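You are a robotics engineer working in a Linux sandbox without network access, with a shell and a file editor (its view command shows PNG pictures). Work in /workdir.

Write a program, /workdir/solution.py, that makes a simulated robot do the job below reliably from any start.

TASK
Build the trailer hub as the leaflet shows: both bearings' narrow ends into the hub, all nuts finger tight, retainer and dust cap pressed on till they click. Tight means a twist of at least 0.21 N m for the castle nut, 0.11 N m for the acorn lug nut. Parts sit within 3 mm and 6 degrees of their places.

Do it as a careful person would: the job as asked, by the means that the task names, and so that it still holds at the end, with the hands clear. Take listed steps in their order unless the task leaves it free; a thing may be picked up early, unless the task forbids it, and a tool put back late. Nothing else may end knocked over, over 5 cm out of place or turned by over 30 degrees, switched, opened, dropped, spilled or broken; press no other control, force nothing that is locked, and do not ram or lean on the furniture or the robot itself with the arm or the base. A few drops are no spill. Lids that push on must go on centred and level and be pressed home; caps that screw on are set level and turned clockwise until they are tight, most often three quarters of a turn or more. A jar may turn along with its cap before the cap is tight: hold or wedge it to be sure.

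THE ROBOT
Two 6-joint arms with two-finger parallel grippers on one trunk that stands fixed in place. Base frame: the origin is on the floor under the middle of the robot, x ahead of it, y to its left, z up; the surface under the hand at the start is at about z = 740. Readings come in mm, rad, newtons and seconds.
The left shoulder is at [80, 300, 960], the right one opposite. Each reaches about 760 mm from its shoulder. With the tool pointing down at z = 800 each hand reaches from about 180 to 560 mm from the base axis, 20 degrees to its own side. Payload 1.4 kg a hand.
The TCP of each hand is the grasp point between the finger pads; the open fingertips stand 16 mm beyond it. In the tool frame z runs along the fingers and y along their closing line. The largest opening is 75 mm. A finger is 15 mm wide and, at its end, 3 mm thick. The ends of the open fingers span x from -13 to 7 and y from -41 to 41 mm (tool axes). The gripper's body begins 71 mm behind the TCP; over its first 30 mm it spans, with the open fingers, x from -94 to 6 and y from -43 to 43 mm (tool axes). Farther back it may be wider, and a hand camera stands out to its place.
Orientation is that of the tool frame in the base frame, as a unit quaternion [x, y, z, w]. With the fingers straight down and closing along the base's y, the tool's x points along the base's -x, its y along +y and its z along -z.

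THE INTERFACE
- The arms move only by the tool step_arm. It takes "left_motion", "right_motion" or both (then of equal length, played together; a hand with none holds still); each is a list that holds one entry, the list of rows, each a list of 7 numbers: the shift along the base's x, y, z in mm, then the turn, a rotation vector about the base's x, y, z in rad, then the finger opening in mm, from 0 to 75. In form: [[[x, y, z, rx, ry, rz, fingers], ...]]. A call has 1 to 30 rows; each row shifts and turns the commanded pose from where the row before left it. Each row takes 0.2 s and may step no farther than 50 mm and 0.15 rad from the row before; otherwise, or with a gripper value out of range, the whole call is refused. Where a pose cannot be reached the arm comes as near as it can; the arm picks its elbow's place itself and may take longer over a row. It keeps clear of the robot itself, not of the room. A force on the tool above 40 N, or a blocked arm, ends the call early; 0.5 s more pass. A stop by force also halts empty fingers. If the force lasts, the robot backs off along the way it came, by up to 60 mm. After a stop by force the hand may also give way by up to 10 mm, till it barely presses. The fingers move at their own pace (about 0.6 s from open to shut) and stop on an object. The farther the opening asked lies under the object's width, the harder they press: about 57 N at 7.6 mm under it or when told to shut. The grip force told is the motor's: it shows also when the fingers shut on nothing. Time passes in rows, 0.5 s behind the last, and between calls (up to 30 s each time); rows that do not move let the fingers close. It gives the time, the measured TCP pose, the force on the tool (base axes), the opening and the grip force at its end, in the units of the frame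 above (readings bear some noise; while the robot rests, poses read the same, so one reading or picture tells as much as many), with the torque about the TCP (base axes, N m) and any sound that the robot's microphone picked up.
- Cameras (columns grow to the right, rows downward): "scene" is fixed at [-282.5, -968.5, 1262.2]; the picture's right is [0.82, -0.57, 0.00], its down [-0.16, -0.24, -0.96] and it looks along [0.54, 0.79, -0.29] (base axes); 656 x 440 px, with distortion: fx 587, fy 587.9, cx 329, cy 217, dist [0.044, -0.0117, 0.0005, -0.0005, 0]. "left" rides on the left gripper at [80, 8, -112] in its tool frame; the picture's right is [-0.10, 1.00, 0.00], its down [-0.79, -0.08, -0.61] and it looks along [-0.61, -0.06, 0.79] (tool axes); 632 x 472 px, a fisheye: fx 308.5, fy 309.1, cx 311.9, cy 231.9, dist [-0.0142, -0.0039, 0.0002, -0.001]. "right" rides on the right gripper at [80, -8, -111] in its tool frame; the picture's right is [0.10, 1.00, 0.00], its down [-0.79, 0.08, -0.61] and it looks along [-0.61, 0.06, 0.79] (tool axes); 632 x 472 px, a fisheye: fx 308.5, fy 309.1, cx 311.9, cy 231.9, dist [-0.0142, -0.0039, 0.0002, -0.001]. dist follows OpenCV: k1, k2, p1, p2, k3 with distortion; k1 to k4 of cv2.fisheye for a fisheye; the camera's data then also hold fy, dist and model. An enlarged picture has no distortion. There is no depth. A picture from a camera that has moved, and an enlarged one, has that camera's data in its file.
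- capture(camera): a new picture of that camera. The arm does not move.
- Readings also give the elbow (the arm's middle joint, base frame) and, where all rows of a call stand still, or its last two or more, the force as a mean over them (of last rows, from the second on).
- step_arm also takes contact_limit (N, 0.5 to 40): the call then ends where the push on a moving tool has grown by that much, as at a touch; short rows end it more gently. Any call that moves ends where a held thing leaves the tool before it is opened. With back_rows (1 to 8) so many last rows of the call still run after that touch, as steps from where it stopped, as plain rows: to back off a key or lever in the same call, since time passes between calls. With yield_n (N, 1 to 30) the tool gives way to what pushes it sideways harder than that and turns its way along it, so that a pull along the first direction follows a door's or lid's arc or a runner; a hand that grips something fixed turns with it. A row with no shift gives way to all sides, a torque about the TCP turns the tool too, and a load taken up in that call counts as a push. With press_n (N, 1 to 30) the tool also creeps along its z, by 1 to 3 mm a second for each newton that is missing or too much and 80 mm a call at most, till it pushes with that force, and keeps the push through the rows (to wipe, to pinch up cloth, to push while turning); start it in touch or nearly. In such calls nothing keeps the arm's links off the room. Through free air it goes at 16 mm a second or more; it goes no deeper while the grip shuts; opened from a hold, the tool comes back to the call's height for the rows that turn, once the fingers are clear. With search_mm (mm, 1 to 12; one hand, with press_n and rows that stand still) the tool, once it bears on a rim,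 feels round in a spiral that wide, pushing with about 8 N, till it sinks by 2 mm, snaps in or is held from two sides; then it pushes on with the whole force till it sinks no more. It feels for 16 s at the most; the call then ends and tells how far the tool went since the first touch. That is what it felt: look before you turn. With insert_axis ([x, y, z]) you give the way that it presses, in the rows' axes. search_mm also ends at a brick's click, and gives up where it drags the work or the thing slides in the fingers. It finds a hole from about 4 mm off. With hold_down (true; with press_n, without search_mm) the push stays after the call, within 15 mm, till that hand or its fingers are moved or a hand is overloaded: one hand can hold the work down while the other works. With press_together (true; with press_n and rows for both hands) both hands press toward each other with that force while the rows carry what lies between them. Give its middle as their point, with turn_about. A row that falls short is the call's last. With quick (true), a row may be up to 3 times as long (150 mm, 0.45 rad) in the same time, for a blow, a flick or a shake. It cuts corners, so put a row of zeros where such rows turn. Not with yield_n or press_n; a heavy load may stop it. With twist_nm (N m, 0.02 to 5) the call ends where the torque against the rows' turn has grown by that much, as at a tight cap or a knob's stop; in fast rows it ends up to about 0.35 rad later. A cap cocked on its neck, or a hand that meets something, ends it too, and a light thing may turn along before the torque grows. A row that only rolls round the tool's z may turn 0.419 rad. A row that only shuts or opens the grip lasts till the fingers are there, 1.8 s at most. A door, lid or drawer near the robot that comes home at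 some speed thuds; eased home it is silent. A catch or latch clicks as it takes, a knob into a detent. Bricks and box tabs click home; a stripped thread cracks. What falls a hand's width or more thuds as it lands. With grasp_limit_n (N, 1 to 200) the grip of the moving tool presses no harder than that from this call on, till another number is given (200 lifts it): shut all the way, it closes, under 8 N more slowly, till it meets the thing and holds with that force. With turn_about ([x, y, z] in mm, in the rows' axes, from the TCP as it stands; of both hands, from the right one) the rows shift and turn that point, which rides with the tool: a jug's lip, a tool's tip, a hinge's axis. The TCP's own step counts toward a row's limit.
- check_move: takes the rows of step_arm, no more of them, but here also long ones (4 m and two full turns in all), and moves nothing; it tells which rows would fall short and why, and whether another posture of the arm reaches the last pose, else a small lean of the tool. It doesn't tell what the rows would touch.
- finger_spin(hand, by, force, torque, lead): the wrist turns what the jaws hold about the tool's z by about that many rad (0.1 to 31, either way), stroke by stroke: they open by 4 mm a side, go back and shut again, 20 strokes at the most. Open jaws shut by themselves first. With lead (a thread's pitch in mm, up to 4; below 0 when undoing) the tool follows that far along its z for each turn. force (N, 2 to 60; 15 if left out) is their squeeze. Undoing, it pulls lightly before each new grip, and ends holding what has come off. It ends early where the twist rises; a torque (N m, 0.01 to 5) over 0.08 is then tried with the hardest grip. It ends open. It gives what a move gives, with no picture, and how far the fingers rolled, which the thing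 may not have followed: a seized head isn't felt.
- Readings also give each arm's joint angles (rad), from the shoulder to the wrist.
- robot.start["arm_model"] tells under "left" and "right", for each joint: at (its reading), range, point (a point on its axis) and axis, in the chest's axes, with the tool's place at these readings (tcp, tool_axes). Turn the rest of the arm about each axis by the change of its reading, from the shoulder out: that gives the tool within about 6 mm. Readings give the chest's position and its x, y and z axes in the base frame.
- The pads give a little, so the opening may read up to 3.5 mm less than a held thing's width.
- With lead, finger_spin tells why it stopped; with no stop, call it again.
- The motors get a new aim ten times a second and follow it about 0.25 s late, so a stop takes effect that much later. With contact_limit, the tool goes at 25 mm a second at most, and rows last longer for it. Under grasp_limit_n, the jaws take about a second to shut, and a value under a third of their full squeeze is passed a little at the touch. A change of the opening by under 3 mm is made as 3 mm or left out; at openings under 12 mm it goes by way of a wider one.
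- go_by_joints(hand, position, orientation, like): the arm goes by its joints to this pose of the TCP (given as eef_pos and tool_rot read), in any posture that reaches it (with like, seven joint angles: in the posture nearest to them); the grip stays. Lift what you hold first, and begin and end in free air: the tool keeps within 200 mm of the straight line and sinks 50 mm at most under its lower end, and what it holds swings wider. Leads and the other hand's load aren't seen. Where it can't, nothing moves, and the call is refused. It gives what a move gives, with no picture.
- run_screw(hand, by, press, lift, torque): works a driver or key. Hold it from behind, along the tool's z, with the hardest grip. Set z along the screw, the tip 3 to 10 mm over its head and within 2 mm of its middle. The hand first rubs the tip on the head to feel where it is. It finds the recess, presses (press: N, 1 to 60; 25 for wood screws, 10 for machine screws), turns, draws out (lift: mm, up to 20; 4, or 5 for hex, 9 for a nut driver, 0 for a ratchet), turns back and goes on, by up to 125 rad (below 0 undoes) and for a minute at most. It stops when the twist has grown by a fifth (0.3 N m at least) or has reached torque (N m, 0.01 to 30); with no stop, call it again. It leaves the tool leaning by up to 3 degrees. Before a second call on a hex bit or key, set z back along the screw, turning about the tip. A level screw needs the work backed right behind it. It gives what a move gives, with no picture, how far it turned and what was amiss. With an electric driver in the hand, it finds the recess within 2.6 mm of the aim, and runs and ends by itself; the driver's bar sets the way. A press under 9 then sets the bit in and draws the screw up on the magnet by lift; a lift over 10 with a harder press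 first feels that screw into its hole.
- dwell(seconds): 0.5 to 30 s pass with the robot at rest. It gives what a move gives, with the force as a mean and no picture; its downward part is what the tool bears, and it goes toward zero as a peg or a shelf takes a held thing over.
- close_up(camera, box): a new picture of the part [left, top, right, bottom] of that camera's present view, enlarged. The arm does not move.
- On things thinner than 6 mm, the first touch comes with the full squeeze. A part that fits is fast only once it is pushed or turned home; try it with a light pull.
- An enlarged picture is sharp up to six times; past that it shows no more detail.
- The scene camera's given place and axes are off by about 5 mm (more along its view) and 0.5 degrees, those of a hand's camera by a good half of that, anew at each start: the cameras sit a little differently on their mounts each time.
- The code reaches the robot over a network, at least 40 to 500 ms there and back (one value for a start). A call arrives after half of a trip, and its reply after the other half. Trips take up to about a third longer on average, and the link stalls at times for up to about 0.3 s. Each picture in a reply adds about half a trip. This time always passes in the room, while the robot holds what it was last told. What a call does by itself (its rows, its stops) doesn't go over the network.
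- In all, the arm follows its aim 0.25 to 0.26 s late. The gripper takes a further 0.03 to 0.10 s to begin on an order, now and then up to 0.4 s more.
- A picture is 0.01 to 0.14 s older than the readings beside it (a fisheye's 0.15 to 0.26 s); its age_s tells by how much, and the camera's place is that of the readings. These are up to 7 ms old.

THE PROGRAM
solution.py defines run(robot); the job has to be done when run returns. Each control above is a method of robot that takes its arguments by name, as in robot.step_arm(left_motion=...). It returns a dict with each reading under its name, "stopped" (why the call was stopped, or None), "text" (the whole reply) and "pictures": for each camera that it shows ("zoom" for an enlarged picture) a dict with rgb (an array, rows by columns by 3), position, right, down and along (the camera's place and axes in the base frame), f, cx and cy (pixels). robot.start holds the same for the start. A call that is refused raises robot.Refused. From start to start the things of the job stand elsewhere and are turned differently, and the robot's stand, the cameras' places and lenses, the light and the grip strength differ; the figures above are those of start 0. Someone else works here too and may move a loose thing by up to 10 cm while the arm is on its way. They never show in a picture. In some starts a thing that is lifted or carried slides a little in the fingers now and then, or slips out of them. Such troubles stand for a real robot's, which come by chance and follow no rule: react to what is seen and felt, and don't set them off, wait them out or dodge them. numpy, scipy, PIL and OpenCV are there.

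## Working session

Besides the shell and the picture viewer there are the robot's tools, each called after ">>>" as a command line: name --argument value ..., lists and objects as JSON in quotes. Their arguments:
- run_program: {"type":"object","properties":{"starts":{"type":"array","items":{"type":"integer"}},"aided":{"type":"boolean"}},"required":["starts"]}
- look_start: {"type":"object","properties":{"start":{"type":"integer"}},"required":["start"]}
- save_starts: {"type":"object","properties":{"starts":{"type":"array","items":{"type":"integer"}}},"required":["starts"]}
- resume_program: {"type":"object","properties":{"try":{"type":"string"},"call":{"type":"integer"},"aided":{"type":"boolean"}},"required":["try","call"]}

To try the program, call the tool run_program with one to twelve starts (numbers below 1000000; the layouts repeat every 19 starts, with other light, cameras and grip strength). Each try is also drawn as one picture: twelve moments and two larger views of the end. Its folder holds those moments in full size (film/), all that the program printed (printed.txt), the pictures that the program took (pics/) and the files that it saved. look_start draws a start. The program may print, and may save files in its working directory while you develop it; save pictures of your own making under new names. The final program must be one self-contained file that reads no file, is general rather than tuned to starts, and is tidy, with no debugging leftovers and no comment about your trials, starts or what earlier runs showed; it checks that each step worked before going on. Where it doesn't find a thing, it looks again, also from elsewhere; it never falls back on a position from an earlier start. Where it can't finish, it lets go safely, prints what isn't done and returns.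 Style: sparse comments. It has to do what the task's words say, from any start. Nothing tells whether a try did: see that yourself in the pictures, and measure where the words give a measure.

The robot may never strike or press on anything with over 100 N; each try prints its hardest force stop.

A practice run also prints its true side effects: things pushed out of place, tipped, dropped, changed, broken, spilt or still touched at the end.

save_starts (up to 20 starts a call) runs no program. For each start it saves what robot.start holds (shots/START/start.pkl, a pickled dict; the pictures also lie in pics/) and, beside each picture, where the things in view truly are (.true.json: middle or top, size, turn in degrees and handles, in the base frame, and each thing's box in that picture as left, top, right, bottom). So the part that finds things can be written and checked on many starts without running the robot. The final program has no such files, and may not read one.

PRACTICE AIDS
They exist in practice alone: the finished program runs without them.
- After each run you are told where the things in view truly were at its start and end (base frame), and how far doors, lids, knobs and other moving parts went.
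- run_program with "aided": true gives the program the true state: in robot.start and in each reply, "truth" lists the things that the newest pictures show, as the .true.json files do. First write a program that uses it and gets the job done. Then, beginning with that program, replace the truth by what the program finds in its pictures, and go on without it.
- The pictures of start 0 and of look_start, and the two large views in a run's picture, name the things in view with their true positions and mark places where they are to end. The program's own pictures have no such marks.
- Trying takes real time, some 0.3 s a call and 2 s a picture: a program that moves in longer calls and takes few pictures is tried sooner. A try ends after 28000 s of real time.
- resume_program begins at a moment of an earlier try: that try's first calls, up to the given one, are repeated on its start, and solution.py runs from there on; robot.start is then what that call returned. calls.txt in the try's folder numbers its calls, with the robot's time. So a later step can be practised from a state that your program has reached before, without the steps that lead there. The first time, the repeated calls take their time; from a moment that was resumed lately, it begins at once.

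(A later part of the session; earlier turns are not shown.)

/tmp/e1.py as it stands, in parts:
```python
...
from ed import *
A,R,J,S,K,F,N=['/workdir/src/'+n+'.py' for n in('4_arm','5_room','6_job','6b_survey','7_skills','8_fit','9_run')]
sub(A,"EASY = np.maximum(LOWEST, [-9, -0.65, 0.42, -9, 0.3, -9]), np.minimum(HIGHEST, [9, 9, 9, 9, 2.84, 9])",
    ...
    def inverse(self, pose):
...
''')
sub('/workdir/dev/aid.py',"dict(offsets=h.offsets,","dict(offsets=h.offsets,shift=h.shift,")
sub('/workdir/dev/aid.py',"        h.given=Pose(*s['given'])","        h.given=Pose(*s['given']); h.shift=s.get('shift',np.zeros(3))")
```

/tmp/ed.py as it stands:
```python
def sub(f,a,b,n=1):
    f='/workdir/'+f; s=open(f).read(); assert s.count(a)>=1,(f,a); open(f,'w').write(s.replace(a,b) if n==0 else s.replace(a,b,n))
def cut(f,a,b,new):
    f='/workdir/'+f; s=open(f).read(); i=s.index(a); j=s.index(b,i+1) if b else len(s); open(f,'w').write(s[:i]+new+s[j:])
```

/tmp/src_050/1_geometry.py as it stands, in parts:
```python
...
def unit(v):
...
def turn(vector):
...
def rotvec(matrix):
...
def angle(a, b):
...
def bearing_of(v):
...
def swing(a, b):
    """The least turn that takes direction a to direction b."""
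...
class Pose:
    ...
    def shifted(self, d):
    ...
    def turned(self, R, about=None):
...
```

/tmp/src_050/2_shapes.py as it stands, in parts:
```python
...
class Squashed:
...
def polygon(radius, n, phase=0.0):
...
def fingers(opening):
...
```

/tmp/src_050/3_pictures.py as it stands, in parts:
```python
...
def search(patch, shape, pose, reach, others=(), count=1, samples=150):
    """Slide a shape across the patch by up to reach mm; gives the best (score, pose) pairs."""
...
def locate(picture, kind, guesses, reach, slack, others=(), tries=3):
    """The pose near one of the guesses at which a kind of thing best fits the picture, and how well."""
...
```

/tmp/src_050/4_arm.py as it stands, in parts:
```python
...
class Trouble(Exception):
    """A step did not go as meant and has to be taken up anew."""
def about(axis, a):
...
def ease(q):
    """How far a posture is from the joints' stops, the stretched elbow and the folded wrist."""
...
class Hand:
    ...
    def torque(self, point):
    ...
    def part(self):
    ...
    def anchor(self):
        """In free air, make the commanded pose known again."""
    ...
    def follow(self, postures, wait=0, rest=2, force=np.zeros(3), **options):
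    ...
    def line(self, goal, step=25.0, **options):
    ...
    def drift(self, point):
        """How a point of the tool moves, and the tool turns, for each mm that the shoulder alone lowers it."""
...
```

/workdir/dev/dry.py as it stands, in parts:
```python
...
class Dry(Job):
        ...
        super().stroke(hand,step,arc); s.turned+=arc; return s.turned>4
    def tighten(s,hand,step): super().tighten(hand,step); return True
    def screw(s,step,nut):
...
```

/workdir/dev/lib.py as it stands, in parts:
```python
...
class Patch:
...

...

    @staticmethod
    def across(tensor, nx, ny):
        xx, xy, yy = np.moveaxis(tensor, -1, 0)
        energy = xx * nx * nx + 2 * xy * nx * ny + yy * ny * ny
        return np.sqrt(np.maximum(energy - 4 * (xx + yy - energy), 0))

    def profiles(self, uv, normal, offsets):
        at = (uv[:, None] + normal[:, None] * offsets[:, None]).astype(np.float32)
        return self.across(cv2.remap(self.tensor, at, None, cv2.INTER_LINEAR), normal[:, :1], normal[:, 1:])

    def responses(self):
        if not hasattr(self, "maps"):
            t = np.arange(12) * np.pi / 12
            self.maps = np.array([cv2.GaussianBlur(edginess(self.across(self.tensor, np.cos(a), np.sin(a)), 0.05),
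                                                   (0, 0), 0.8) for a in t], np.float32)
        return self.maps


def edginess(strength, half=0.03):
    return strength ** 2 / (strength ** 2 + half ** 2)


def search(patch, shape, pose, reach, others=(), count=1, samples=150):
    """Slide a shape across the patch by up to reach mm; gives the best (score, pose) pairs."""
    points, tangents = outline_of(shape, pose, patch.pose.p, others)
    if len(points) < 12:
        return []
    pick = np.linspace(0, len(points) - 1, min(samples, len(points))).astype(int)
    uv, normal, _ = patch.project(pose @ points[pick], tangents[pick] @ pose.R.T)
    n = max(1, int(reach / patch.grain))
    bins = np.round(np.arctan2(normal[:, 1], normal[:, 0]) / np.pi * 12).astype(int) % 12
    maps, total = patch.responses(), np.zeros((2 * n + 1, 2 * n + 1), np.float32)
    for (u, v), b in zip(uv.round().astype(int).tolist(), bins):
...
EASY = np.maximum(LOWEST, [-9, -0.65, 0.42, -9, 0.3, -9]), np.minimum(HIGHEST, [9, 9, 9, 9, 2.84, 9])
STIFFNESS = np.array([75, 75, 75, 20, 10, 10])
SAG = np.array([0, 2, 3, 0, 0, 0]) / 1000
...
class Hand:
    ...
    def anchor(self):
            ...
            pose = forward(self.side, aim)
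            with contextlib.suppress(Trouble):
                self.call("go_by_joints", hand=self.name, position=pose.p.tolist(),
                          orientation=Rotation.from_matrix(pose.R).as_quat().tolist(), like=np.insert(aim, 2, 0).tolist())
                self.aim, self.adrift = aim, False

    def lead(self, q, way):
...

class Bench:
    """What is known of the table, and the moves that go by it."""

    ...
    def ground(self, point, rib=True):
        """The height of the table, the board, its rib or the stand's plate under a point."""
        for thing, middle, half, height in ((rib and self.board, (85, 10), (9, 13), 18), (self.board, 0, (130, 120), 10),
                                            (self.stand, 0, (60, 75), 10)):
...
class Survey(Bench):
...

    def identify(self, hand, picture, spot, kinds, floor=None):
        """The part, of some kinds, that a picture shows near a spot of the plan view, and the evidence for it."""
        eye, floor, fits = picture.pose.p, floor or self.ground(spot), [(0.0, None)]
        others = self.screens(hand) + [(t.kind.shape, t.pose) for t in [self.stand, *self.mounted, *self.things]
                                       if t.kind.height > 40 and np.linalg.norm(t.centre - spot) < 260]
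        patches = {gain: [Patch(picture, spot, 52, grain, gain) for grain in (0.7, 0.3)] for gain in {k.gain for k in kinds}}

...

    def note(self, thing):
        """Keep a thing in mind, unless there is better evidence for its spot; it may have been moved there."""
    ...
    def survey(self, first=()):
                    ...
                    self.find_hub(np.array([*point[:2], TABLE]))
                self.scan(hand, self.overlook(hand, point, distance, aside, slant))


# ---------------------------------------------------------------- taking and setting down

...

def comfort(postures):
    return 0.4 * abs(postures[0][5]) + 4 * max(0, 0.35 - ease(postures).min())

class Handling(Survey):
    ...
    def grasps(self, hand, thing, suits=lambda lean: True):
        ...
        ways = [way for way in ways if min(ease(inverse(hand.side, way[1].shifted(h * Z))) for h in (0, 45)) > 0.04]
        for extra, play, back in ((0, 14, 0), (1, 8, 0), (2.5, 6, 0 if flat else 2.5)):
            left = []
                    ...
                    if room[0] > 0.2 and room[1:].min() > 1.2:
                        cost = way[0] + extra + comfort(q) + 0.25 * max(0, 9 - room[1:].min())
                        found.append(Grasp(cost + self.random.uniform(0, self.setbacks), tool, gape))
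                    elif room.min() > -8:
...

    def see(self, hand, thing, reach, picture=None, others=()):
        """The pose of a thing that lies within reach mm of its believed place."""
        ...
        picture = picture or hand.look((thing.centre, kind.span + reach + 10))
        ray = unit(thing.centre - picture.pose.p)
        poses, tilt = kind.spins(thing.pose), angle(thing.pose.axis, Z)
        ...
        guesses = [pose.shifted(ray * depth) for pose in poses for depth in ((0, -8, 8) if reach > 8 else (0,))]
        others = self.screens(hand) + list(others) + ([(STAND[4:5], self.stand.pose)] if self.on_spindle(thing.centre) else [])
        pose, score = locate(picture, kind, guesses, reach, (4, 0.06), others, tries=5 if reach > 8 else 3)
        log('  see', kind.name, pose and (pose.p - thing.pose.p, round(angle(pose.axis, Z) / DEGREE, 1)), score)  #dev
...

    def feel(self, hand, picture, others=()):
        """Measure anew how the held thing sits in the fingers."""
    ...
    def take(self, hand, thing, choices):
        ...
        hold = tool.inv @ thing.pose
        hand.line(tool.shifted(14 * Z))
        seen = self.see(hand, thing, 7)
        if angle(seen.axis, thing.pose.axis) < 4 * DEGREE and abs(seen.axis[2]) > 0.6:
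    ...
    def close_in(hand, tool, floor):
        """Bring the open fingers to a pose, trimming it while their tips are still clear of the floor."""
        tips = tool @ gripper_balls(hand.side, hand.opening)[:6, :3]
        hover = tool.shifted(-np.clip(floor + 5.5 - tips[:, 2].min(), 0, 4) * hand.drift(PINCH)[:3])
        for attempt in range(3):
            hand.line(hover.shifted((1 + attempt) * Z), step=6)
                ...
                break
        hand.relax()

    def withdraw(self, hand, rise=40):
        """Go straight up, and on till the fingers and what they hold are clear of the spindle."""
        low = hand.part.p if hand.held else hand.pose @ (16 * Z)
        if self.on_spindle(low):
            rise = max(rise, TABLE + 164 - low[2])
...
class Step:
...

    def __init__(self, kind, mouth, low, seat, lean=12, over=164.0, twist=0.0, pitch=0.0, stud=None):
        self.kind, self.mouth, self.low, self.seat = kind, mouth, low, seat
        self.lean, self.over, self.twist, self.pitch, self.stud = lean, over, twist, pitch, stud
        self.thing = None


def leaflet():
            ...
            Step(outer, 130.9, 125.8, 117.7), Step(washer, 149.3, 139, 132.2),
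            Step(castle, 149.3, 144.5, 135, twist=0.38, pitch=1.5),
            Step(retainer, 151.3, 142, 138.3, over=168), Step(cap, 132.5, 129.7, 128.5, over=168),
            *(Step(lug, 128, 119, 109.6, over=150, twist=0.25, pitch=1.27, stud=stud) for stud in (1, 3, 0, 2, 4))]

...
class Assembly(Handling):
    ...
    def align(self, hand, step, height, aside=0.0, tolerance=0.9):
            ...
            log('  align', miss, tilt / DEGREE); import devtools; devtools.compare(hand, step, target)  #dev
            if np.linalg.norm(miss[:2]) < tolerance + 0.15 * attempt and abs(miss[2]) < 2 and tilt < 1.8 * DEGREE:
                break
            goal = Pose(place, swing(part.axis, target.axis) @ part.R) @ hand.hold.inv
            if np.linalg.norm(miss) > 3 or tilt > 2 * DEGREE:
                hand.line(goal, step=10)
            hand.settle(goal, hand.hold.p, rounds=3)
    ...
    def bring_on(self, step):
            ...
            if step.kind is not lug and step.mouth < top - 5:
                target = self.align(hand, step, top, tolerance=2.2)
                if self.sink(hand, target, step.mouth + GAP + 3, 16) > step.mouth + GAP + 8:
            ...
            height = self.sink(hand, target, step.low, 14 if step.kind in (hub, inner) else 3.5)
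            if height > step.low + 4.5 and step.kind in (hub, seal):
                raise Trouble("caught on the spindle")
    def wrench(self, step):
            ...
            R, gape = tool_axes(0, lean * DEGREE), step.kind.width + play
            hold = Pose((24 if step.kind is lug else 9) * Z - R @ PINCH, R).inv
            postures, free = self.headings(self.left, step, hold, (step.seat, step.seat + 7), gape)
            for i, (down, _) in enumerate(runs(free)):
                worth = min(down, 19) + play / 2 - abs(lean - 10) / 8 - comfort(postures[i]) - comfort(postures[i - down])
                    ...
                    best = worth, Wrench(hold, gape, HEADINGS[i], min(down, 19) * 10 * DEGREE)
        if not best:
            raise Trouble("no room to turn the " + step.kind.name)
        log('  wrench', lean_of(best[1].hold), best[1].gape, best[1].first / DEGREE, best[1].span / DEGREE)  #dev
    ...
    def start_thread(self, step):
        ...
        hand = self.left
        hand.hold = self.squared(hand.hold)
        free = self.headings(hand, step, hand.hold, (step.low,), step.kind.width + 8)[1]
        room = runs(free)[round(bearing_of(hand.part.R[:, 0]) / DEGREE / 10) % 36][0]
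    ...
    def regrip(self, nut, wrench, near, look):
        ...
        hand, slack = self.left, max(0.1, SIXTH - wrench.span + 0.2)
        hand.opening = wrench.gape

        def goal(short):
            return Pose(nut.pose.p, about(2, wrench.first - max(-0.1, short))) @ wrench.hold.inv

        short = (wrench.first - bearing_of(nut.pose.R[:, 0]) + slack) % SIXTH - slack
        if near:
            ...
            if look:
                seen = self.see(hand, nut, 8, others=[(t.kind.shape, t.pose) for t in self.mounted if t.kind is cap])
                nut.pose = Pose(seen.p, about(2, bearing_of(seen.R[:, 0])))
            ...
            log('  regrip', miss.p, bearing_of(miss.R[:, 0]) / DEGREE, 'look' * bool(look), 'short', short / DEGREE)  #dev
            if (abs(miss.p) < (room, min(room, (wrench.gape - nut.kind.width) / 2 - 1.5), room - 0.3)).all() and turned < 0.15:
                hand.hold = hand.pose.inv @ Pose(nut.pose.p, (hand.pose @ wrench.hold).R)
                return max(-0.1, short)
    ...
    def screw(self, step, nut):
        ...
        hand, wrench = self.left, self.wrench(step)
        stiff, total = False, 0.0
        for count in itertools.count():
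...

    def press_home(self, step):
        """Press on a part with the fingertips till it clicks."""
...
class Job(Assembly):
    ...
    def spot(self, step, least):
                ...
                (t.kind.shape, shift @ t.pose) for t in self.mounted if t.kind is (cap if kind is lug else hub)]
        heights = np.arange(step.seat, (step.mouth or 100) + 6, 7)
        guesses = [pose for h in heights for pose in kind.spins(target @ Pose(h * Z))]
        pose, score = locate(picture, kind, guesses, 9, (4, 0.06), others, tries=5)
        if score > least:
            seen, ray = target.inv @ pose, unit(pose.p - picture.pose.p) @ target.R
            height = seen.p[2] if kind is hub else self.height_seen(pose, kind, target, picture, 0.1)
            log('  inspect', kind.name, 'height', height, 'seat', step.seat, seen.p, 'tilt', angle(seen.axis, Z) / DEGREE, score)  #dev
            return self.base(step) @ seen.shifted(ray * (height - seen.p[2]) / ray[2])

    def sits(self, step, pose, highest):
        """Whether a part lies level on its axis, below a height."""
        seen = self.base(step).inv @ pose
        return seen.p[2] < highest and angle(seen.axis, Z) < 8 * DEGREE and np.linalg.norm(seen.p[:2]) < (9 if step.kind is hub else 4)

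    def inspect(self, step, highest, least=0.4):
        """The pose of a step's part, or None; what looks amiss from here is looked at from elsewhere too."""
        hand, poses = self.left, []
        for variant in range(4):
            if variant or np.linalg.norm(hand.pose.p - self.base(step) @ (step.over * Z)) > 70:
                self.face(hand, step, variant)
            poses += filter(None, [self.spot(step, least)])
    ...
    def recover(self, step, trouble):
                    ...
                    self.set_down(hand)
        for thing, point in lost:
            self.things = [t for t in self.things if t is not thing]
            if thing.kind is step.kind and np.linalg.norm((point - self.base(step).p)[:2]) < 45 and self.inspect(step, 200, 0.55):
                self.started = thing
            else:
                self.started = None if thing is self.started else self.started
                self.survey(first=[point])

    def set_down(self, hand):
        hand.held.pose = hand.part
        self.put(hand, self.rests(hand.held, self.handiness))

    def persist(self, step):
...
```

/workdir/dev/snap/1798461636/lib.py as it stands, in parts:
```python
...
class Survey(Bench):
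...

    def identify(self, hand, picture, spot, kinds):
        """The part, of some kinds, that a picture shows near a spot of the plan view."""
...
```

```bash
cd /workdir; sed -i "s#'/workdir/src/'#'src/'#; s#'/workdir/dev/aid.py'#'dev/aid.py'#g" /tmp/e1.py; python3 /tmp/e1.py && cat > /tmp/e2.py <<'E'
import sys,re; sys.path.insert(0,'/tmp')
from ed import *
A,R,J,S,K,F,N=['src/'+n+'.py' for n in('4_arm','5_room','6_job','6b_survey','7_skills','8_fit','9_run')]
# ---- ground on the flange
sub(J,'''        """The height of the table, the board, its rib or the stand's plate under a point."""
''','''        """The height of the table, the board, its rib, the stand's plate or the hub's flange under a point."""
        if self.hub and point[2] > FLANGE - 10 and np.linalg.norm((point - self.hub.pose.p)[:2]) < hub.radius:
            return FLANGE
''')
sub(J,"class Bench:","FLANGE = TABLE + 109.8\n\n\nclass Bench:")
sub(S,"""        others = self.screens(hand) + [(t.kind.shape, t.pose) for t in [self.stand, *self.mounted, *self.things]
                                       if t.kind.height > 40 and np.linalg.norm(t.centre - spot) < 260]
""","""        others = self.screens(hand) + [(t.kind.shape, t.pose) for t in self.tall(spot)]
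""")
sub(S,"""    @staticmethod
    def fix_camera""",'''    def tall(self, point, skip=None):
        """The things that may hide a point."""
        return [t for t in (self.stand, *self.mounted, *self.things) if t is not skip and np.linalg.norm(t.centre - point) < 260
                and (t.kind.height > 40 or (t.kind is cap and t in self.mounted))]

    @staticmethod
    def fix_camera''')
sub(S,"""    def note(self, thing):""",'''    def scan_flange(self, hand):
        """Look for what may have fallen on the hub's flange."""
        picture = hand.look((np.array([*self.hub.pose.p[:2], FLANGE]), 105))
        for x, y in polygon(50, 11):
            if self.lacking():
                weight, thing = self.identify(hand, picture, np.array([x, y, 0]) + [*self.hub.pose.p[:2], FLANGE + 8], self.lacking())
                if weight > 45 and all(np.linalg.norm(t.centre - thing.centre) > 19 for t in self.mounted):
                    thing.evidence = weight
                    self.note(self.grounded(thing, picture.pose.p))

    def note(self, thing):''')
sub(S,"def identify(self, hand, picture, spot, kinds, floor=None):","def identify(self, hand, picture, spot, kinds):")
sub(S,"floor or self.ground(spot)","self.ground(spot)")
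sub(S,"""                self.scan(hand, self.overlook(hand, point, distance, aside, slant))
""","""                self.scan(hand, self.overlook(hand, point, distance, aside, slant))
                if self.hub and self.lacking() and slant == 30:
                    self.scan_flange(hand)
""")
# ---- grasps need a line of sight
sub(K,"""                        cost = way[0] + extra + comfort(q) + 0.25 * max(0, 9 - room[1:].min())
""","""                        cost = way[0] + extra + comfort(q) + 0.25 * max(0, 9 - room[1:].min()) + 5 * blind(tool)
""")
sub(K,"""        for extra, play, back in ((0, 14, 0)""",'''        screens = [s for t in self.tall(thing.centre, thing) for s in t.solids()]

        def blind(tool):
            rays = np.linspace(thing.centre, tool @ hand.mount.p + np.outer([18, 45], Z), 16)[2:].reshape(-1, 3)
            return screens and not self.on_spindle(thing.centre) and gaps(np.c_[rays, 0 * rays[:, 0]], screens) < 5 or False

        for extra, play, back in ((0, 14, 0)''')
cut(K,"    def see(self","        ray = unit(thing.centre",'''    def see(self, hand, thing, reach):
        """The pose of a thing that lies within reach mm of its believed place."""
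        kind = thing.kind
        picture = hand.look((thing.centre, kind.span + reach + 10))
''')
sub(K,"""        others = self.screens(hand) + list(others) + ([(STAND[4:5], self.stand.pose)] if self.on_spindle(thing.centre) else [])
""","""        near = [t for t in self.tall(thing.centre, thing) if thing.pose.p[2] < TABLE + 50 or t.kind is cap]
        others = self.screens(hand) + self.spindle(thing.centre) + [(t.kind.shape, t.pose) for t in near]
""")
cut(K,"    def feel(self","    @staticmethod\n    def grasped",'''    def spindle(self, point):
        return [(STAND[4:5], self.stand.pose)] if self.on_spindle(point) else []

    def feel(self, hand, picture):
        """Measure anew how the held thing sits in the fingers."""
        kind = hand.held.kind
        if kind is seal and hand.width < 45:
            kind = Kind(kind.name, [Squashed(SEAL[0], (0.99, hand.width / 50, 1))], 25, kind.height)
            hand.hold = self.squared(hand.hold)
        others, guess, pinch = self.screens(hand)[:1] + self.spindle(hand.part.p), hand.part, hand.pose @ PINCH

        def fit(guesses, reach):
            pose, score = locate(picture, kind, guesses, reach, (3, 0.08), others)
            centred = pose and abs((hand.pose.R[:, 1] @ pose.R)[:2] @ (pose.inv @ pinch)[:2]) < 3.5
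            return pose, score if centred else 0.0

        pose, score = fit(kind.spins(guess) if kind is hub else [guess], 5)
        if score < 0.5:
            tipped = fit([guess.turned(turn(hand.pose.R[:, 1] * a), pinch) for a in np.arange(-0.6, 0.7, 0.15)], 12)
            pose, score = tipped if tipped[1] > max(score + 0.06, 0.38) else (pose, score)
        if score < 0.3:
            raise Trouble("cannot make out the " + kind.name)
        hold = hand.pose.inv @ kind.nearest(pose, guess)
        log('  feel', kind.name, hold.p - hand.hold.p, rotvec(swing(hand.hold.axis, hold.axis)) / DEGREE, score, 'w', hand.width)  #dev
        hand.hold = hold

''')
sub(K,"""        hand.line(tool.shifted(14 * Z))
""","""        hand.line(tool.shifted(np.clip(thing.centre[2] + kind.rise(thing.pose.axis) + 5 - lowest_tip(hand, tool), 14, 25) * Z))
""")
sub(K,"""        tips = tool @ gripper_balls(hand.side, hand.opening)[:6, :3]
        hover = tool.shifted(-np.clip(floor + 5.5 - tips[:, 2].min(), 0, 4) * hand.drift(PINCH)[:3])
""","""        hover = tool.shifted(-np.clip(floor + 5.5 - lowest_tip(hand, tool), 0, 4) * hand.drift(PINCH)[:3])
""")
sub(K,"""                break
        hand.relax()

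    def withdraw""","""                break
        hand.relax()
        if (abs(tool.inv @ (hand.pose @ PINCH) - PINCH) > (5, 5, 4)).any():
            raise Trouble("something is in the fingers' way")

    def withdraw""")
sub(K,"def comfort(postures):",'''def lowest_tip(hand, tool):
    return (tool @ gripper_balls(hand.side, hand.opening)[:6, :3])[:, 2].min()


def comfort(postures):''')
# ---- fit
sub(F,"twist=0.0, pitch=0.0, stud=None):","twist=0.0, pitch=0.0, turns=0.0, stud=None):")
sub(F,"""        self.lean, self.over, self.twist, self.pitch, self.stud = lean, over, twist, pitch, stud
        self.thing = None
""","""        self.lean, self.over, self.twist, self.pitch, self.stud = lean, over, twist, pitch, stud
        self.thing, self.free, self.turned = None, 2 * np.pi * turns, 0.0
""")
sub(F,"Step(castle, 149.3, 144.5, 135, twist=0.38, pitch=1.5)","Step(castle, 149.3, 141, 135, twist=0.38, pitch=1.5, turns=3.3)")
sub(F,"pitch=1.27, stud=stud)","pitch=1.27, turns=5.6, stud=stud)")
sub(F,"""            if np.linalg.norm(miss[:2]) < tolerance + 0.15 * attempt and abs(miss[2]) < 2 and tilt < 1.8 * DEGREE:
                break
""","""            if np.linalg.norm(miss[:2]) < tolerance + 0.15 * attempt and abs(miss[2]) < 2 and tilt < 1.8 * DEGREE:
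                break
            if step.kind is seal and height > step.mouth and hand.width > 45:
                break  # It has sprung round on the spindle, and would fall if drawn off again.
""")
sub(F,"target = self.align(hand, step, top, tolerance=2.2)","target = self.align(hand, step, top + 3, tolerance=2.2)")
sub(F,"""            if height > step.low + 4.5 and step.kind in (hub, seal):""","""            if height > step.low + (3 if step.twist else 4.5) and step.kind in (hub, seal, castle):""")
sub(F,"(24 if step.kind is lug else 9)","(24 if step.kind is lug else 10.5)")
cut(F,"    @staticmethod\n    def twist","    def tighten",'''    @staticmethod
    def twist(hand, step, angles, **options):
        """Turn the fingers clockwise about a nut's axis, down its thread; tells whether they were stopped."""
        start, pivot = hand.pose, hand.part.p
        postures = [hand.inverse(start.turned(about(2, -a), pivot).shifted(-a * step.pitch / 2 / np.pi * Z)) for a in angles]
        step.turned += angles[-1]
        try:
            hand.follow(postures, force=-1.5 * Z, **options)
        except Trouble as trouble:
            if not re.search("torque|left the tool|short", str(trouble)):
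                raise
            return True
        return False

    def stroke(self, hand, step, arc):
        """Turn a nut on with a light grip, briskly while it has thread to spare; tells whether it may have come tight."""
        brisk = min(arc, step.free - step.turned)
        # Ending between two flats, the jaws stand wider if the nut has stayed behind.
        pieces = [min(brisk, (brisk - 0.26) // SIXTH * SIXTH + SIXTH - 0.26)] if brisk > 0.6 else []
        if brisk < arc or not pieces:
            pieces += [0.42] * max(int((arc - sum(pieces)) / 0.42), not pieces)
        hand.opening = step.kind.width - 5.5
        for k, piece in enumerate(pieces):
            pivot, before = hand.part.p, hand.part  #dev
            angles = eased(piece) if piece > 0.45 else [piece / 2, piece]
            stopped = self.twist(hand, step, angles, wait=0 if k else 2, rest=1, quick=True)
            log('  stroke', piece / DEGREE, (-rotvec(hand.part.R @ before.R.T)[2] / DEGREE + 30) % 360 - 30, stopped, 'w', hand.width, 'drift', hand.part.p - pivot, hand.torque(hand.part.p)[2], 'count', step.turned / DEGREE); import devtools; devtools.tell(hand, step.kind.name, above=830)  #dev
            if stopped or abs(hand.width - step.kind.width + 0.7) > 0.9 or hand.torque(hand.part.p)[2] > 0.17:
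                return True
        return False

''')
sub(F,"""        hand.hold = self.squared(hand.hold)
        free""","""        hand.hold, step.turned = self.squared(hand.hold), 0.0
        free""")
sub(F,"""        hand.opening = wrench.gape

        def goal""","""        hand.opening = wrench.gape
        if hand.adrift:
            hand.grip(wrench.gape)
            hand.anchor()

        def goal""")
sub(F,"self.see(hand, nut, 8, others=[(t.kind.shape, t.pose) for t in self.mounted if t.kind is cap])","self.see(hand, nut, 8)")
sub(F,"""            if (abs(miss.p) < (room, min(room, (wrench.gape - nut.kind.width) / 2 - 1.5), room - 0.3)).all() and turned < 0.15:
""","""            if (abs(miss.p + 0.3 * Z) < (room, min(room, (wrench.gape - nut.kind.width) / 2 - 1.5), room - 0.5)).all() and turned < 0.15:
""")
cut(F,"        stiff, total = False, 0.0","    def press_home",'''        stiff = False
        for count in range(60):
            short, before = self.regrip(nut, wrench, count > 0, stiff or count % 3 == 0), step.turned
            if stiff and self.tighten(hand, step):
                hand.grip(wrench.gape)
                return self.withdraw(hand, 30)
            stiff = hand.torque(nut.pose.p)[2] > 0.17 if stiff else self.stroke(hand, step, wrench.span - short)
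            sunk = (step.turned - before) * step.pitch / 2 / np.pi
            nut.pose = Pose(nut.pose.p - sunk * Z, about(2, bearing_of(hand.part.R[:, 0])))
            if step.turned > step.free + 8 * np.pi:
                break
        step.turned = step.free
        raise Trouble("the " + nut.kind.name + " does not come tight")

''')
# ---- run
cut(N,"        heights = np.arange(step.seat","    def sits",'''        heights = np.arange(step.seat, (step.mouth or 100) + 6, 7)
        guesses = [pose for h in heights for pose in kind.spins(target @ Pose(h * Z))]
        pose, score = locate(picture, kind, guesses, 9, (4, 0.06), others, tries=5)
        if score < 0.55 and kind is not hub:
            guesses = [kind.posed(target @ ((h + kind.middle + 4) * Z), axis, spin) for h in heights[-3:]
                       for axis in axes_at((16, 32), 8) for spin in (0, np.pi / 6)[:1 + bool(kind.sides)]]
            cocked = locate(picture, kind, guesses, 9, (4, 0.1), others, tries=6)
            pose, score = cocked if cocked[1] > max(score + 0.1, 0.5) else (pose, score)
        if score > least:
            seen, ray = target.inv @ pose, unit(pose.p - picture.pose.p) @ target.R
            height = seen.p[2] if kind is hub else self.height_seen(pose, kind, target, picture, 0.1)
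            log('  inspect', kind.name, 'height', height, 'seat', step.seat, seen.p, 'tilt', angle(seen.axis, Z) / DEGREE, score)  #dev
            if angle(seen.axis, Z) > 8 * DEGREE:
                return self.base(step) @ seen
            if height > step.seat - 2.5 and seen.p[2] > step.seat - 3:
                return self.base(step) @ seen.shifted(ray * (height - seen.p[2]) / ray[2])

''')
sub(N,"""            if variant or np.linalg.norm(hand.pose.p - self.base(step) @ (step.over * Z)) > 70:
""","""            steep = angle(hand.eye.p - self.base(step) @ (step.seat * Z), Z) < 22 * DEGREE
            if variant or steep or np.linalg.norm(hand.pose.p - self.base(step) @ (step.over * Z)) > 70:
""")
sub(N,"""                with contextlib.suppress(Trouble):
                    self.feel(hand, hand.look((hand.part @ (hand.held.kind.middle * Z), hand.held.kind.span + 25)))
                if hand is self.right or hand.held.kind is not step.kind or self.setbacks % 2 == 0 or "badly" in str(trouble):
                    self.set_down(hand)
""","""                keep = hand is self.left and hand.held.kind is step.kind and self.setbacks % 2 and "badly" not in str(trouble)
                try:
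                    self.feel(hand, hand.look((hand.part @ (hand.held.kind.middle * Z), hand.held.kind.span + 25)))
                except Trouble:
                    keep = False
                if not keep:
                    self.set_down(hand)
""")
sub(N,"self.inspect(step, 200, 0.55)","self.inspect(step, 200, 0.52)")
E
python3 /tmp/e2.py && python3 build.py && cat dev/dry.py dev/fake.py | cut -c1-220
```

```text
import sys,os,time,pickle,types,traceback; sys.path.insert(0,'/workdir/dev')
import lib,devtools,aid,fake
from lib import *
os.makedirs('/tmp/dry',exist_ok=True); os.chdir('/tmp/dry')
TRUTH=pickle.load(open('/workdir/dev/truth.pkl','rb')); hub.weight=0
def send(h,aims,**o):
    B=h.B; qs=[]
    for a in aims:
        f=friction(h.side,h.read); h.read=np.clip(h.read,a+SAG-f,a+SAG+f); qs.append(h.q)
    h.aim=np.array(aims[-1]); B.t+=.2*len(aims)+.7; h.reply=dict(h.reply)
    h.reply[h.name+'_gripper_width']=max(h.opening,B.nut.kind.width-.6) if B.nut else h.opening if h.opening not in (0,34) else (h.held or B.aimed).kind.width
    skip=[t for t in B.things if np.linalg.norm(t.pose@(t.kind.pinch*Z)-h.pose@PINCH)<(14 if t.kind is not hub else 30)]
    if len(qs)>2 and h.opening>0:
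        r=B.room(h,np.array(qs),h.width,skip,laden=False).min()
        if r<-3.6: B.bumps.append((round(float(r)),B.step,[f.name for f in traceback.extract_stack()][-5:-2]))
Hand.send=send; Hand.anchor=lambda h:None; Hand.call=lambda h,*a,**k:None
Hand.look=lambda h,*s: (setattr(h.B,'pics',h.B.pics+1),types.SimpleNamespace(pose=h.eye))[1]
Hand.push=lambda h,f,p: setattr(h,'clicked',True)
class Dry(Job):
    nut=aimed=None; step=None
    def survey(s,first=()): raise Trouble('survey asked')
    def calibrate(s,h): pass
    def see(s,hand,thing,reach,picture=None,others=()): s.pics+=1; s.aimed=thing; return thing.pose
    def feel(s,*a): pass
    def grasped(s,h,k): return True
    def sight(s,hand,step,picture): return s.base(step)
    def inspect(s,step,highest,least=0): return Pose(s.base(step)@(step.seat*Z),s.started.pose.R)
    def touch_down(s,hand,point,most,step=4):
        if hand.held: hand.line(hand.pose.shifted(-8*Z))
    def restage(s,t,w): super().restage(t,w); s.notes.append('re:'+t.kind.name[:3])
    def bring_on(s,step): s.notes.append('%s%+d'%(step.kind.name[:3].upper(),lean_of(s.left.hold))); super().bring_on(step)
    def stroke(s,hand,step,arc):
        super().stroke(hand,step,arc); s.turned+=arc; return s.turned>4
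    def tighten(s,hand,step): super().tighten(hand,step); return True
    def screw(s,step,nut):
        s.nut,s.turned=nut,0; w=s.wrench(step); s.notes.append('w%d/%d'%(w.gape-step.kind.width+.1,w.span/DEGREE+.1)); super().screw(step,nut); s.nut=None
    def fit(s,step): s.step=step.kind.name; s.turned=0; super().fit(step)
    def recover(s,step,t):
        s.notes.append('!!'+str(t))
        if s.setbacks>2: raise SystemError
        super().recover(step,t)
def make(n,seed=0):
    B=Dry(fake.Fake(n)); B.random=np.random.default_rng(seed); B.t=B.pics=0; B.notes=[]; B.bumps=[]; devtools.D.clock=lambda:B.t
    for h in B.hands: h.B=B
    B.stand=Thing(stand,Pose([*aid.STANDS[n],TABLE])); B.mat=GRID[...,0]>235; B.unknown=[solid([860,200,0],0,1000,(100,240))]; rnd=np.random.default_rng(seed)
    for t in TRUTH[n]:
        k=aid.kind_of(t); c=np.array(t['centre'],float)
        if 'board' in t['name']: B.board=Thing(board,Pose([*c[:2],TABLE],about(2,t['yaw']*DEGREE)))
        elif 'leaflet' in t['name']:
            R=about(2,((t['yaw']+45)%90-45)*DEGREE); x,y,_=R.T@c; x-=min(t['size'][:2])/2+5
            B.unknown=[solid(R@[x+100+14*j,y,TABLE],0,40*j+40,(100-14*j,240),bearing_of(R[:,0])) for j in range(7)]
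        elif k:
            tilt=t['tilt'] if k is not outer else 180-t['tilt']
            B.things.append(Thing(k,k.posed(c,about(2,(t['yaw']+(90 if k is lug else 0))*DEGREE+np.pi*seed)@about(1,tilt*DEGREE)@Z,np.pi/6 if k is lug else rnd.uniform(0,6))))
    for t in B.things:
        if .1<angle(t.pose.axis,Z)<1 and t.kind is not lug:
            ups=[a for a in np.arange(36)*10*DEGREE if B.ground(t.centre+about(2,a)@X*t.kind.radius)>TABLE]
            if ups: t.pose=t.kind.posed(t.centre,about(2,bearing_of(-sum(about(2,a)@X for a in ups)))@about(1,angle(t.pose.axis,Z))@Z)
    for h in B.hands: h.read=inverse(h.side,Pose([380,300*h.side,1000],DOWN))
    return B
if __name__=='__main__':
  seed=int(sys.argv[1])
  for n in map(int,sys.argv[2:]):
    os.makedirs('/tmp/dry/%d'%n,exist_ok=True); os.chdir('/tmp/dry/%d'%n); open('log.txt','w'); B=make(n,seed); t0=time.process_time()
    try: B.assemble(); B.leave(); res='OK'
    except Exception as e: res='FAIL '+repr(e); log(traceback.format_exc())
    print(n,len(B.things)+len(B.mounted),res,'t%d p%d cpu%d'%(B.t,B.pics,time.process_time()-t0),' '.join(B.notes)[:330],'BUMPS %s'%sorted(B.bumps)[:1] if B.bumps else '',flush=True)
import pickle,numpy as np,sys
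sys.path.insert(0,'/workdir/dev')
from lib import *
import aid,devtools
class Fake:
    class Refused(Exception): pass
    def __init__(s,n=2): s.start=pickle.load(open('/workdir/shots/%d/start.pkl'%n,'rb'))
def load(f,cls,left=None,right=None):
    B=aid.restore(Fake(),f,cls)
    for h,q in zip(B.hands,(left,right)): h.read=h.aim if q is None else q
    return B
```

```bash
cd /workdir; cat > /tmp/e3.py <<'E'
import sys,re; sys.path.insert(0,'/tmp')
from ed import *
A,R,J,S,K,F,N=['src/'+n+'.py' for n in('4_arm','5_room','6_job','6b_survey','7_skills','8_fit','9_run')]
cut(K,"        screens = [s for t in self.tall","        for extra, play, back in","""        screens = [s for t in self.tall(thing.centre, thing) for s in t.solids() if s[8] > thing.centre[2] + 12]
""")
sub(K,"+ 5 * blind(tool)\n","\n                        cost += 5 * obscured(thing.centre, tool @ hand.mount.p + np.outer([18, 45], Z), screens)\n")
sub(K,"room[1:].min()) \n","room[1:].min())\n")
sub(K,"def lowest_tip",'''def obscured(point, eyes, solids):
    rays = np.linspace(point, eyes, 16)[2:].reshape(-1, 3)
    return bool(solids) and gaps(np.c_[rays, np.zeros(len(rays))], solids) < 5


def lowest_tip''')
sub(N,"if height > step.seat - 2.5 and seen.p[2] > step.seat - 3:","if height > step.seat - 2.5 or kind is hub:")
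cut(N,"        for thing, point in lost:","    def set_down",'''        for thing, point in lost:
            self.things = [t for t in self.things if t is not thing]
            self.started = None if thing is self.started else self.started
            due, near = thing.kind is step.kind, np.linalg.norm((point - self.base(step).p)[:2]) < 45
            if due and near and self.setbacks % 3 and self.inspect(step, 200, 0.52):
                self.started = thing
                continue
            self.survey(first=[point])
            if due and thing.kind in self.lacking() and self.inspect(step, 200, 0.45):
                self.started = thing

''')
E
python3 /tmp/e3.py && python3 build.py && cd dev && (timeout 560 python3 dry.py 0 0 1 2 3 4 5 6 7 8 > /tmp/d0.txt 2>&1 & timeout 560 python3 dry.py 0 9 10 11 12 13 14 15 16 17 18 > /tmp/d1.txt 2>&1; wait); cat /tmp/d0.txt /tmp/d1.txt | cut -c1-330
```

```text
0 13 OK t886 p128 cpu30 GRE-15 INN+35 re:cas re:ret HUB+25 OUT+35 re:was WAS+15 CAS+15 w15/190 RET+15 DUS+15 LUG-45 w15/180 re:lug LUG+15 w15/190 re:lug LUG+15 w15/180 re:lug LUG-35 w10/190 re:lug LUG+15 w10/190 BUMPS [(-5, 'lug nut', ['restage', 'put', 'let_go'])]
1 13 OK t912 p130 cpu32 re:gre GRE-15 INN+35 re:lug HUB+25 re:out OUT+15 re:was WAS+15 CAS+15 w15/190 RET+15 DUS+15 LUG+25 w15/90 LUG-45 w15/190 re:lug LUG+25 w15/90 re:lug LUG-45 w10/190 re:lug LUG+15 w10/190 
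2 13 OK t818 p120 cpu30 GRE-15 INN+15 re:lug HUB+15 OUT+15 WAS+15 CAS+5 w15/190 re:ret RET+15 DUS+15 LUG+15 w15/190 LUG-45 w15/190 re:lug LUG-35 w15/190 re:lug LUG+15 w10/190 re:lug LUG-35 w10/190 
3 13 OK t730 p112 cpu20 GRE-15 INN+15 HUB+15 OUT+25 WAS+35 CAS+15 w15/190 RET+15 DUS+15 LUG-45 w10/190 LUG-45 w10/190 re:lug LUG+15 w15/190 re:lug LUG-45 w15/190 re:lug LUG+15 w15/190 
4 13 OK t812 p124 cpu30 GRE-15 re:inn INN+15 re:cas re:lug HUB+25 OUT+15 WAS+25 CAS+15 w15/190 RET+25 DUS+15 LUG-45 w10/190 LUG-45 w10/190 re:lug LUG-35 w15/170 re:lug LUG+45 w15/190 re:lug LUG-35 w15/170 
5 13 OK t702 p112 cpu25 GRE-15 INN+15 re:lug HUB+15 OUT+15 WAS+25 CAS+15 w15/190 RET+25 DUS+15 LUG-35 w15/190 LUG-45 w15/190 LUG-45 w15/190 re:lug LUG-35 w10/190 re:lug LUG-35 w10/190 BUMPS [(-4, 'grease seal', ['bring_on', 'bring_on', 'sink'])]
6 13 FAIL SystemError() t737 p115 cpu37 re:gre GRE-15 INN+15 re:ret re:lug HUB+15 OUT+15 WAS+35 CAS+15 w15/190 RET+15 DUS+15 LUG-35 w15/190 re:lug LUG-45 w15/190 re:lug LUG-35 w15/190 re:lug LUG-35 w10/190 !!cannot get at the lug nut !!cannot get at the lug nut !!cannot get at the lug nut 
7 13 OK t818 p124 cpu37 GRE-15 INN+15 re:ret re:lug re:lug HUB+25 OUT+25 WAS+35 CAS+15 w15/190 RET+15 DUS+15 LUG+25 w15/130 LUG-45 w15/190 re:lug LUG-45 w15/130 re:lug LUG+15 w10/190 re:lug LUG+15 w10/190 
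8 13 OK t652 p104 cpu13 GRE-15 INN+15 HUB+15 OUT+15 WAS+15 CAS+25 w15/190 RET+15 DUS+15 LUG-45 w15/190 LUG-45 w15/190 LUG-45 w15/190 LUG-45 w10/190 re:lug LUG-35 w10/190 BUMPS [(-4, 'lug nut', ['let_go', 'withdraw', 'line'])]
9 13 FAIL SystemError() t781 p113 cpu34 GRE-25 INN+25 HUB+25 OUT+35 re:was WAS+25 re:cas CAS+25 w15/140 re:ret RET+25 DUS+25 LUG-45 w10/150 LUG-45 w10/190 re:lug LUG+35 w15/40 re:lug LUG+15 w15/180 !!cannot get at the lug nut !!cannot get at the lug nut !!cannot get at the lug nut BUMPS [(-9, 'castle nut', ['fit', 'screw', 'scre
10 13 OK t766 p116 cpu25 GRE-15 INN+25 HUB+15 OUT+15 WAS+25 CAS+15 w15/190 RET+15 DUS+15 LUG-45 w15/190 re:lug LUG-35 w15/190 re:lug LUG+15 w15/190 re:lug LUG-35 w10/190 re:lug LUG-35 w10/190 
11 13 OK t826 p120 cpu29 re:gre GRE-15 re:inn INN+15 HUB+15 OUT+35 re:was WAS+15 CAS+35 w15/190 RET+25 DUS+15 LUG-45 w10/190 LUG-45 w10/190 LUG-45 w15/190 re:lug LUG-35 w15/190 re:lug LUG-35 w15/190 
12 13 OK t837 p129 cpu39 GRE-15 INN+15 re:lug re:lug HUB+25 OUT+35 re:was WAS+15 CAS+15 w15/190 RET+15 DUS+15 LUG-45 w15/150 re:lug LUG-45 w15/190 re:lug LUG-45 w15/150 re:lug LUG+15 w10/190 re:lug LUG-35 w10/190 
13 13 OK t794 p120 cpu29 GRE-15 INN+15 re:lug HUB+15 OUT+35 re:was WAS+15 CAS+15 w15/190 re:ret RET+15 DUS+15 LUG-45 w15/190 LUG-45 w15/190 LUG-45 w15/190 re:lug LUG-45 w10/190 re:lug LUG+45 w10/190 BUMPS [(-4, 'hub', ['let_go', 'withdraw', 'line'])]
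14 13 OK t830 p124 cpu31 re:gre GRE-15 INN+15 re:lug re:lug HUB+15 OUT+25 WAS+35 re:cas CAS+15 w15/190 RET+15 DUS+15 LUG+15 w15/190 LUG-35 w15/190 LUG-45 w15/190 re:lug LUG+15 w10/190 re:lug LUG-35 w10/190 
15 13 OK t843 p124 cpu32 GRE-15 INN+15 re:cas HUB+25 OUT+35 re:was WAS+15 CAS+15 w15/190 RET+25 DUS+15 LUG-45 w10/190 re:lug LUG-45 w10/190 re:lug LUG-35 w15/160 re:lug LUG+15 w15/190 re:lug LUG-35 w15/160 
16 13 OK t926 p134 cpu39 GRE-15 INN+15 re:lug HUB+25 OUT+35 re:was WAS+15 re:cas CAS+15 w15/190 re:ret RET+15 DUS+15 LUG+15 w10/190 re:lug LUG-35 w10/190 re:lug LUG-45 w15/110 re:lug LUG-45 w15/190 re:lug LUG+25 w15/110 BUMPS [(-4, 'castle nut', ['fit', 'fit', 'let_go'])]
17 13 OK t809 p124 cpu33 GRE-15 INN+15 re:cas re:lug re:lug HUB+25 OUT+35 re:was WAS+15 CAS+15 w15/190 RET+15 DUS+25 LUG-45 w15/180 LUG-45 w15/190 LUG-45 w15/180 re:lug LUG-45 w10/190 re:lug LUG+15 w10/190 BUMPS [(-4, 'grease seal', ['bring_on', 'bring_on', 'sink'])]
18 13 OK t743 p112 cpu20 GRE-15 INN+15 re:cas HUB+15 OUT+15 WAS+25 CAS+15 w15/190 RET+25 DUS+15 LUG-45 w15/190 LUG-45 w15/190 LUG-45 w15/190 re:lug LUG+15 w10/190 re:lug LUG-35 w10/190 
```

```bash
cd /workdir; cat > /tmp/e4.py <<'E'
import sys,re; sys.path.insert(0,'/tmp')
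from ed import *
A,R,J,S,K,F,N=['src/'+n+'.py' for n in('4_arm','5_room','6_job','6b_survey','7_skills','8_fit','9_run')]
sub(A,"[-9, -0.65, 0.68,","[-9, -0.65, 0.55,")
sub(A,"STIFFNESS =","STEADY_ELBOW = 0.74\nSTIFFNESS =")
sub(K,"+ 4 * max(0, 0.35 - ease(postures).min())","+ 4 * max(0, 0.35 - ease(postures).min()) + 2 * (postures[:, 2].min() < STEADY_ELBOW)")
sub(K,"""        ways = [way for way in ways if min(ease(hand.inverse(way[1].shifted(h * Z))) for h in (0, 45)) > 0.04]
""","""        ways = [way for way in ways for q in [np.array([hand.inverse(way[1].shifted(h * Z)) for h in (0, 45)])]
                if ease(q).min() > 0.04 and q[:, 2].min() > STEADY_ELBOW - 0.05 * self.setbacks]
""")
cut(F,"            for i, (down, _) in enumerate(runs(free)):","        if not best:\n            raise Trouble(\"no room to turn","""            for usable, penalty in ((free & (postures[:, :, 2].min(1) > STEADY_ELBOW), 0), (free, 4)):
                for i, (down, _) in enumerate(runs(usable)):
                    worth = min(down, 19) + play / 2 - abs(lean - 10) / 8 - comfort(postures[i]) - comfort(postures[i - down])
                    worth -= penalty + 8 * (down < 7)
                    if usable[i] and down >= 4 and (not best or worth > best[0]):
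                        best = worth, Wrench(hold, gape, HEADINGS[i], min(down, 19) * 10 * DEGREE)
""")
E
python3 /tmp/e4.py; python3 build.py; cd dev; cat > t_blk.py <<'E'
import sys; from dry import *
np.set_printoptions(precision=1,suppress=True)
devtools.D.on=False
for n in map(int,sys.argv[1:]):
  for seed in (0,1):
    B=make(n,seed); 
    for t in B.things:
        c=[len(B.grasps(h,t)) for h in B.hands]
        if sum(c)<6: print(n,seed,t.kind.name,t.centre,'rel',t.centre-B.stand.pose.p,'axis',t.pose.axis,c)
E
(python3 t_blk.py 0 1 2 3 4 5 6 7 8 9 > /tmp/b0.txt & python3 t_blk.py 10 11 12 13 14 15 16 17 18 > /tmp/b1.txt; wait); cat /tmp/b0.txt /tmp/b1.txt; python3 dry.py 0 9 | cut -c1-400
```

```text
3 1 castle nut [581. 291. 748.] rel [136. 141.   8.] axis [0. 0. 1.] [5, 0]
4 0 inner bearing [665. 105. 747.] rel [ 165. -195.    7.] axis [0. 0. 1.] [2, 0]
4 0 castle nut [620. 225. 748.] rel [120. -75.   8.] axis [0. 0. 1.] [3, 0]
4 0 lug nut [646. -22. 750.] rel [ 146. -322.   10.] axis [ 1.  -0.2 -0.1] [1, 3]
4 1 inner bearing [665. 105. 747.] rel [ 165. -195.    7.] axis [0. 0. 1.] [2, 0]
4 1 castle nut [620. 225. 748.] rel [120. -75.   8.] axis [0. 0. 1.] [3, 0]
8 0 lug nut [567. -20. 750.] rel [ 112. -305.   10.] axis [ 0.  1. -0.] [1, 2]
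8 1 castle nut [588. 340. 748.] rel [133.  55.   8.] axis [0. 0. 1.] [4, 0]
8 1 lug nut [567. -20. 750.] rel [ 112. -305.   10.] axis [-0. -1. -0.] [1, 2]
9 0 lug nut [675.  19. 750.] rel [ 140. -126.   10.] axis [ 0.3 -0.9 -0.1] [0, 0]
9 1 lug nut [675.  19. 750.] rel [ 140. -126.   10.] axis [-0.3  0.9 -0.1] [0, 0]
12 0 lug nut [558. 202. 759.] rel [58. -8. 19.] axis [0.9 0.4 0. ] [3, 0]
12 1 lug nut [558. 202. 759.] rel [58. -8. 19.] axis [-0.9 -0.4  0. ] [1, 0]
13 0 lug nut [478. 156. 760.] rel [38. 56. 20.] axis [ 0.5 -0.9 -0.1] [5, 0]
14 1 lug nut [569. 138. 750.] rel [134. -12.  10.] axis [-0.2 -1.  -0.1] [2, 0]
17 0 lug nut [569. 192. 755.] rel [ 79. -28.  15.] axis [-0.8  0.1 -0.6] [5, 0]
17 1 castle nut [585. 313. 748.] rel [95. 93.  8.] axis [0. 0. 1.] [4, 0]
17 1 lug nut [569. 192. 755.] rel [ 79. -28.  15.] axis [ 0.8 -0.1 -0.6] [2, 0]
18 0 castle nut [551. 147. 755.] rel [ 111. -113.   15.] axis [0.5 0.2 0.8] [4, 1]
18 1 castle nut [551. 147. 755.] rel [ 111. -113.   15.] axis [0.5 0.2 0.8] [4, 1]
9 13 FAIL SystemError() t775 p113 cpu37 GRE-25 INN+25 HUB+25 OUT+35 re:was WAS+25 re:cas CAS+25 w15/140 re:ret RET+25 DUS+25 LUG-45 w10/150 LUG-45 w10/190 re:lug LUG+35 w15/40 re:lug LUG+15 w15/180 !!cannot get at the lug nut !!cannot get at the lug nut !!cannot get at the lug nut BUMPS [(-8, 'castle nut', ['fit', 'screw', 'screw'])]
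```

```bash
cd /workdir/dev; python3 - <<'E'
import pickle,glob,numpy as np
np.set_printoptions(precision=0,suppress=True,linewidth=200)
T=pickle.load(open('truth.pkl','rb')); D=pickle.load(open('/tmp/cal3.pkl','rb'))
for r,d in D.items():
    n=int(r[-2:])%19; b=[t for t in T[n] if 'board' in t['name']][0]
    print(r[-2:],n,np.array(d['board']['centre'][:2])-b['centre'][:2],d['board']['yaw']-b['yaw'],end=' | ')
print()
far=[]
for n in range(19):
    for t in T[n]:
        c=np.array(t['centre'][:2]); dl,dr=np.linalg.norm(c-[60,300]),np.linalg.norm(c-[60,-300])
        if min(dl,dr)>590 and 'leaflet' not in t['name']: print(n,t['name'],c,int(dl),int(dr),t['yaw'],t['tilt'])
f=sorted(glob.glob('/workdir/runs/050_start66/raw/*.pkl'))
seen={}
for x in f[:40]:
    for t in pickle.load(open(x,'rb'))['truth'] or []: seen[tuple(t['centre'])]=t['name']
print([(k,v[:5]) for k,v in seen.items() if k[0]>600])
E
```

```text
27 8 [0. 0.] 0.0 | 32 13 [0. 0.] 0.0 | 38 0 [0. 0.] 0.0 | 40 2 [0. 0.] 0.0 | 42 4 [0. 0.] 0.0 | 43 5 [0. 0.] 0.0 | 48 10 [0. 0.] 0.0 | 49 11 [0. 0.] 0.0 | 57 0 [0. 0.] 0.0 | 58 1 [0. 0.] 0.0 | 60 3 [0. 0.] 0.0 | 63 6 [0. 0.] 0.0 | 64 7 [0. 0.] 0.0 | 66 9 [0. 0.] 0.0 | 69 12 [0. 0.] 0.0 | 71 14 [0. 0.] 0.0 | 72 15 [0. 0.] 0.0 | 73 16 [0. 0.] 0.0 | 74 17 [0. 0.] 0.0 | 75 18 [0. 0.] 0.0 | 
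1 acorn lug nut [609.  16.] 618 633 -82.0 93
1 acorn lug nut [ 649. -147.] 739 608 145.0 92
4 tapered hub bearing [665. 105.] 635 728 -19.0 0
4 acorn lug nut [646. -22.] 668 648 -101.0 93
9 nut retainer [ 679. -275.] 844 619 -16.0 0
9 acorn lug nut [675.  19.] 676 692 -161.0 93
15 acorn lug nut [584. -24.] 616 592 -167.0 93
16 acorn lug nut [638.  32.] 637 666 22.0 93
[((679.0, -275.0, 747.0), 'nut r'), ((675.0, 19.0, 750.0), 'acorn'), ((843.0, 186.0, 873.0), 'leafl')]
```

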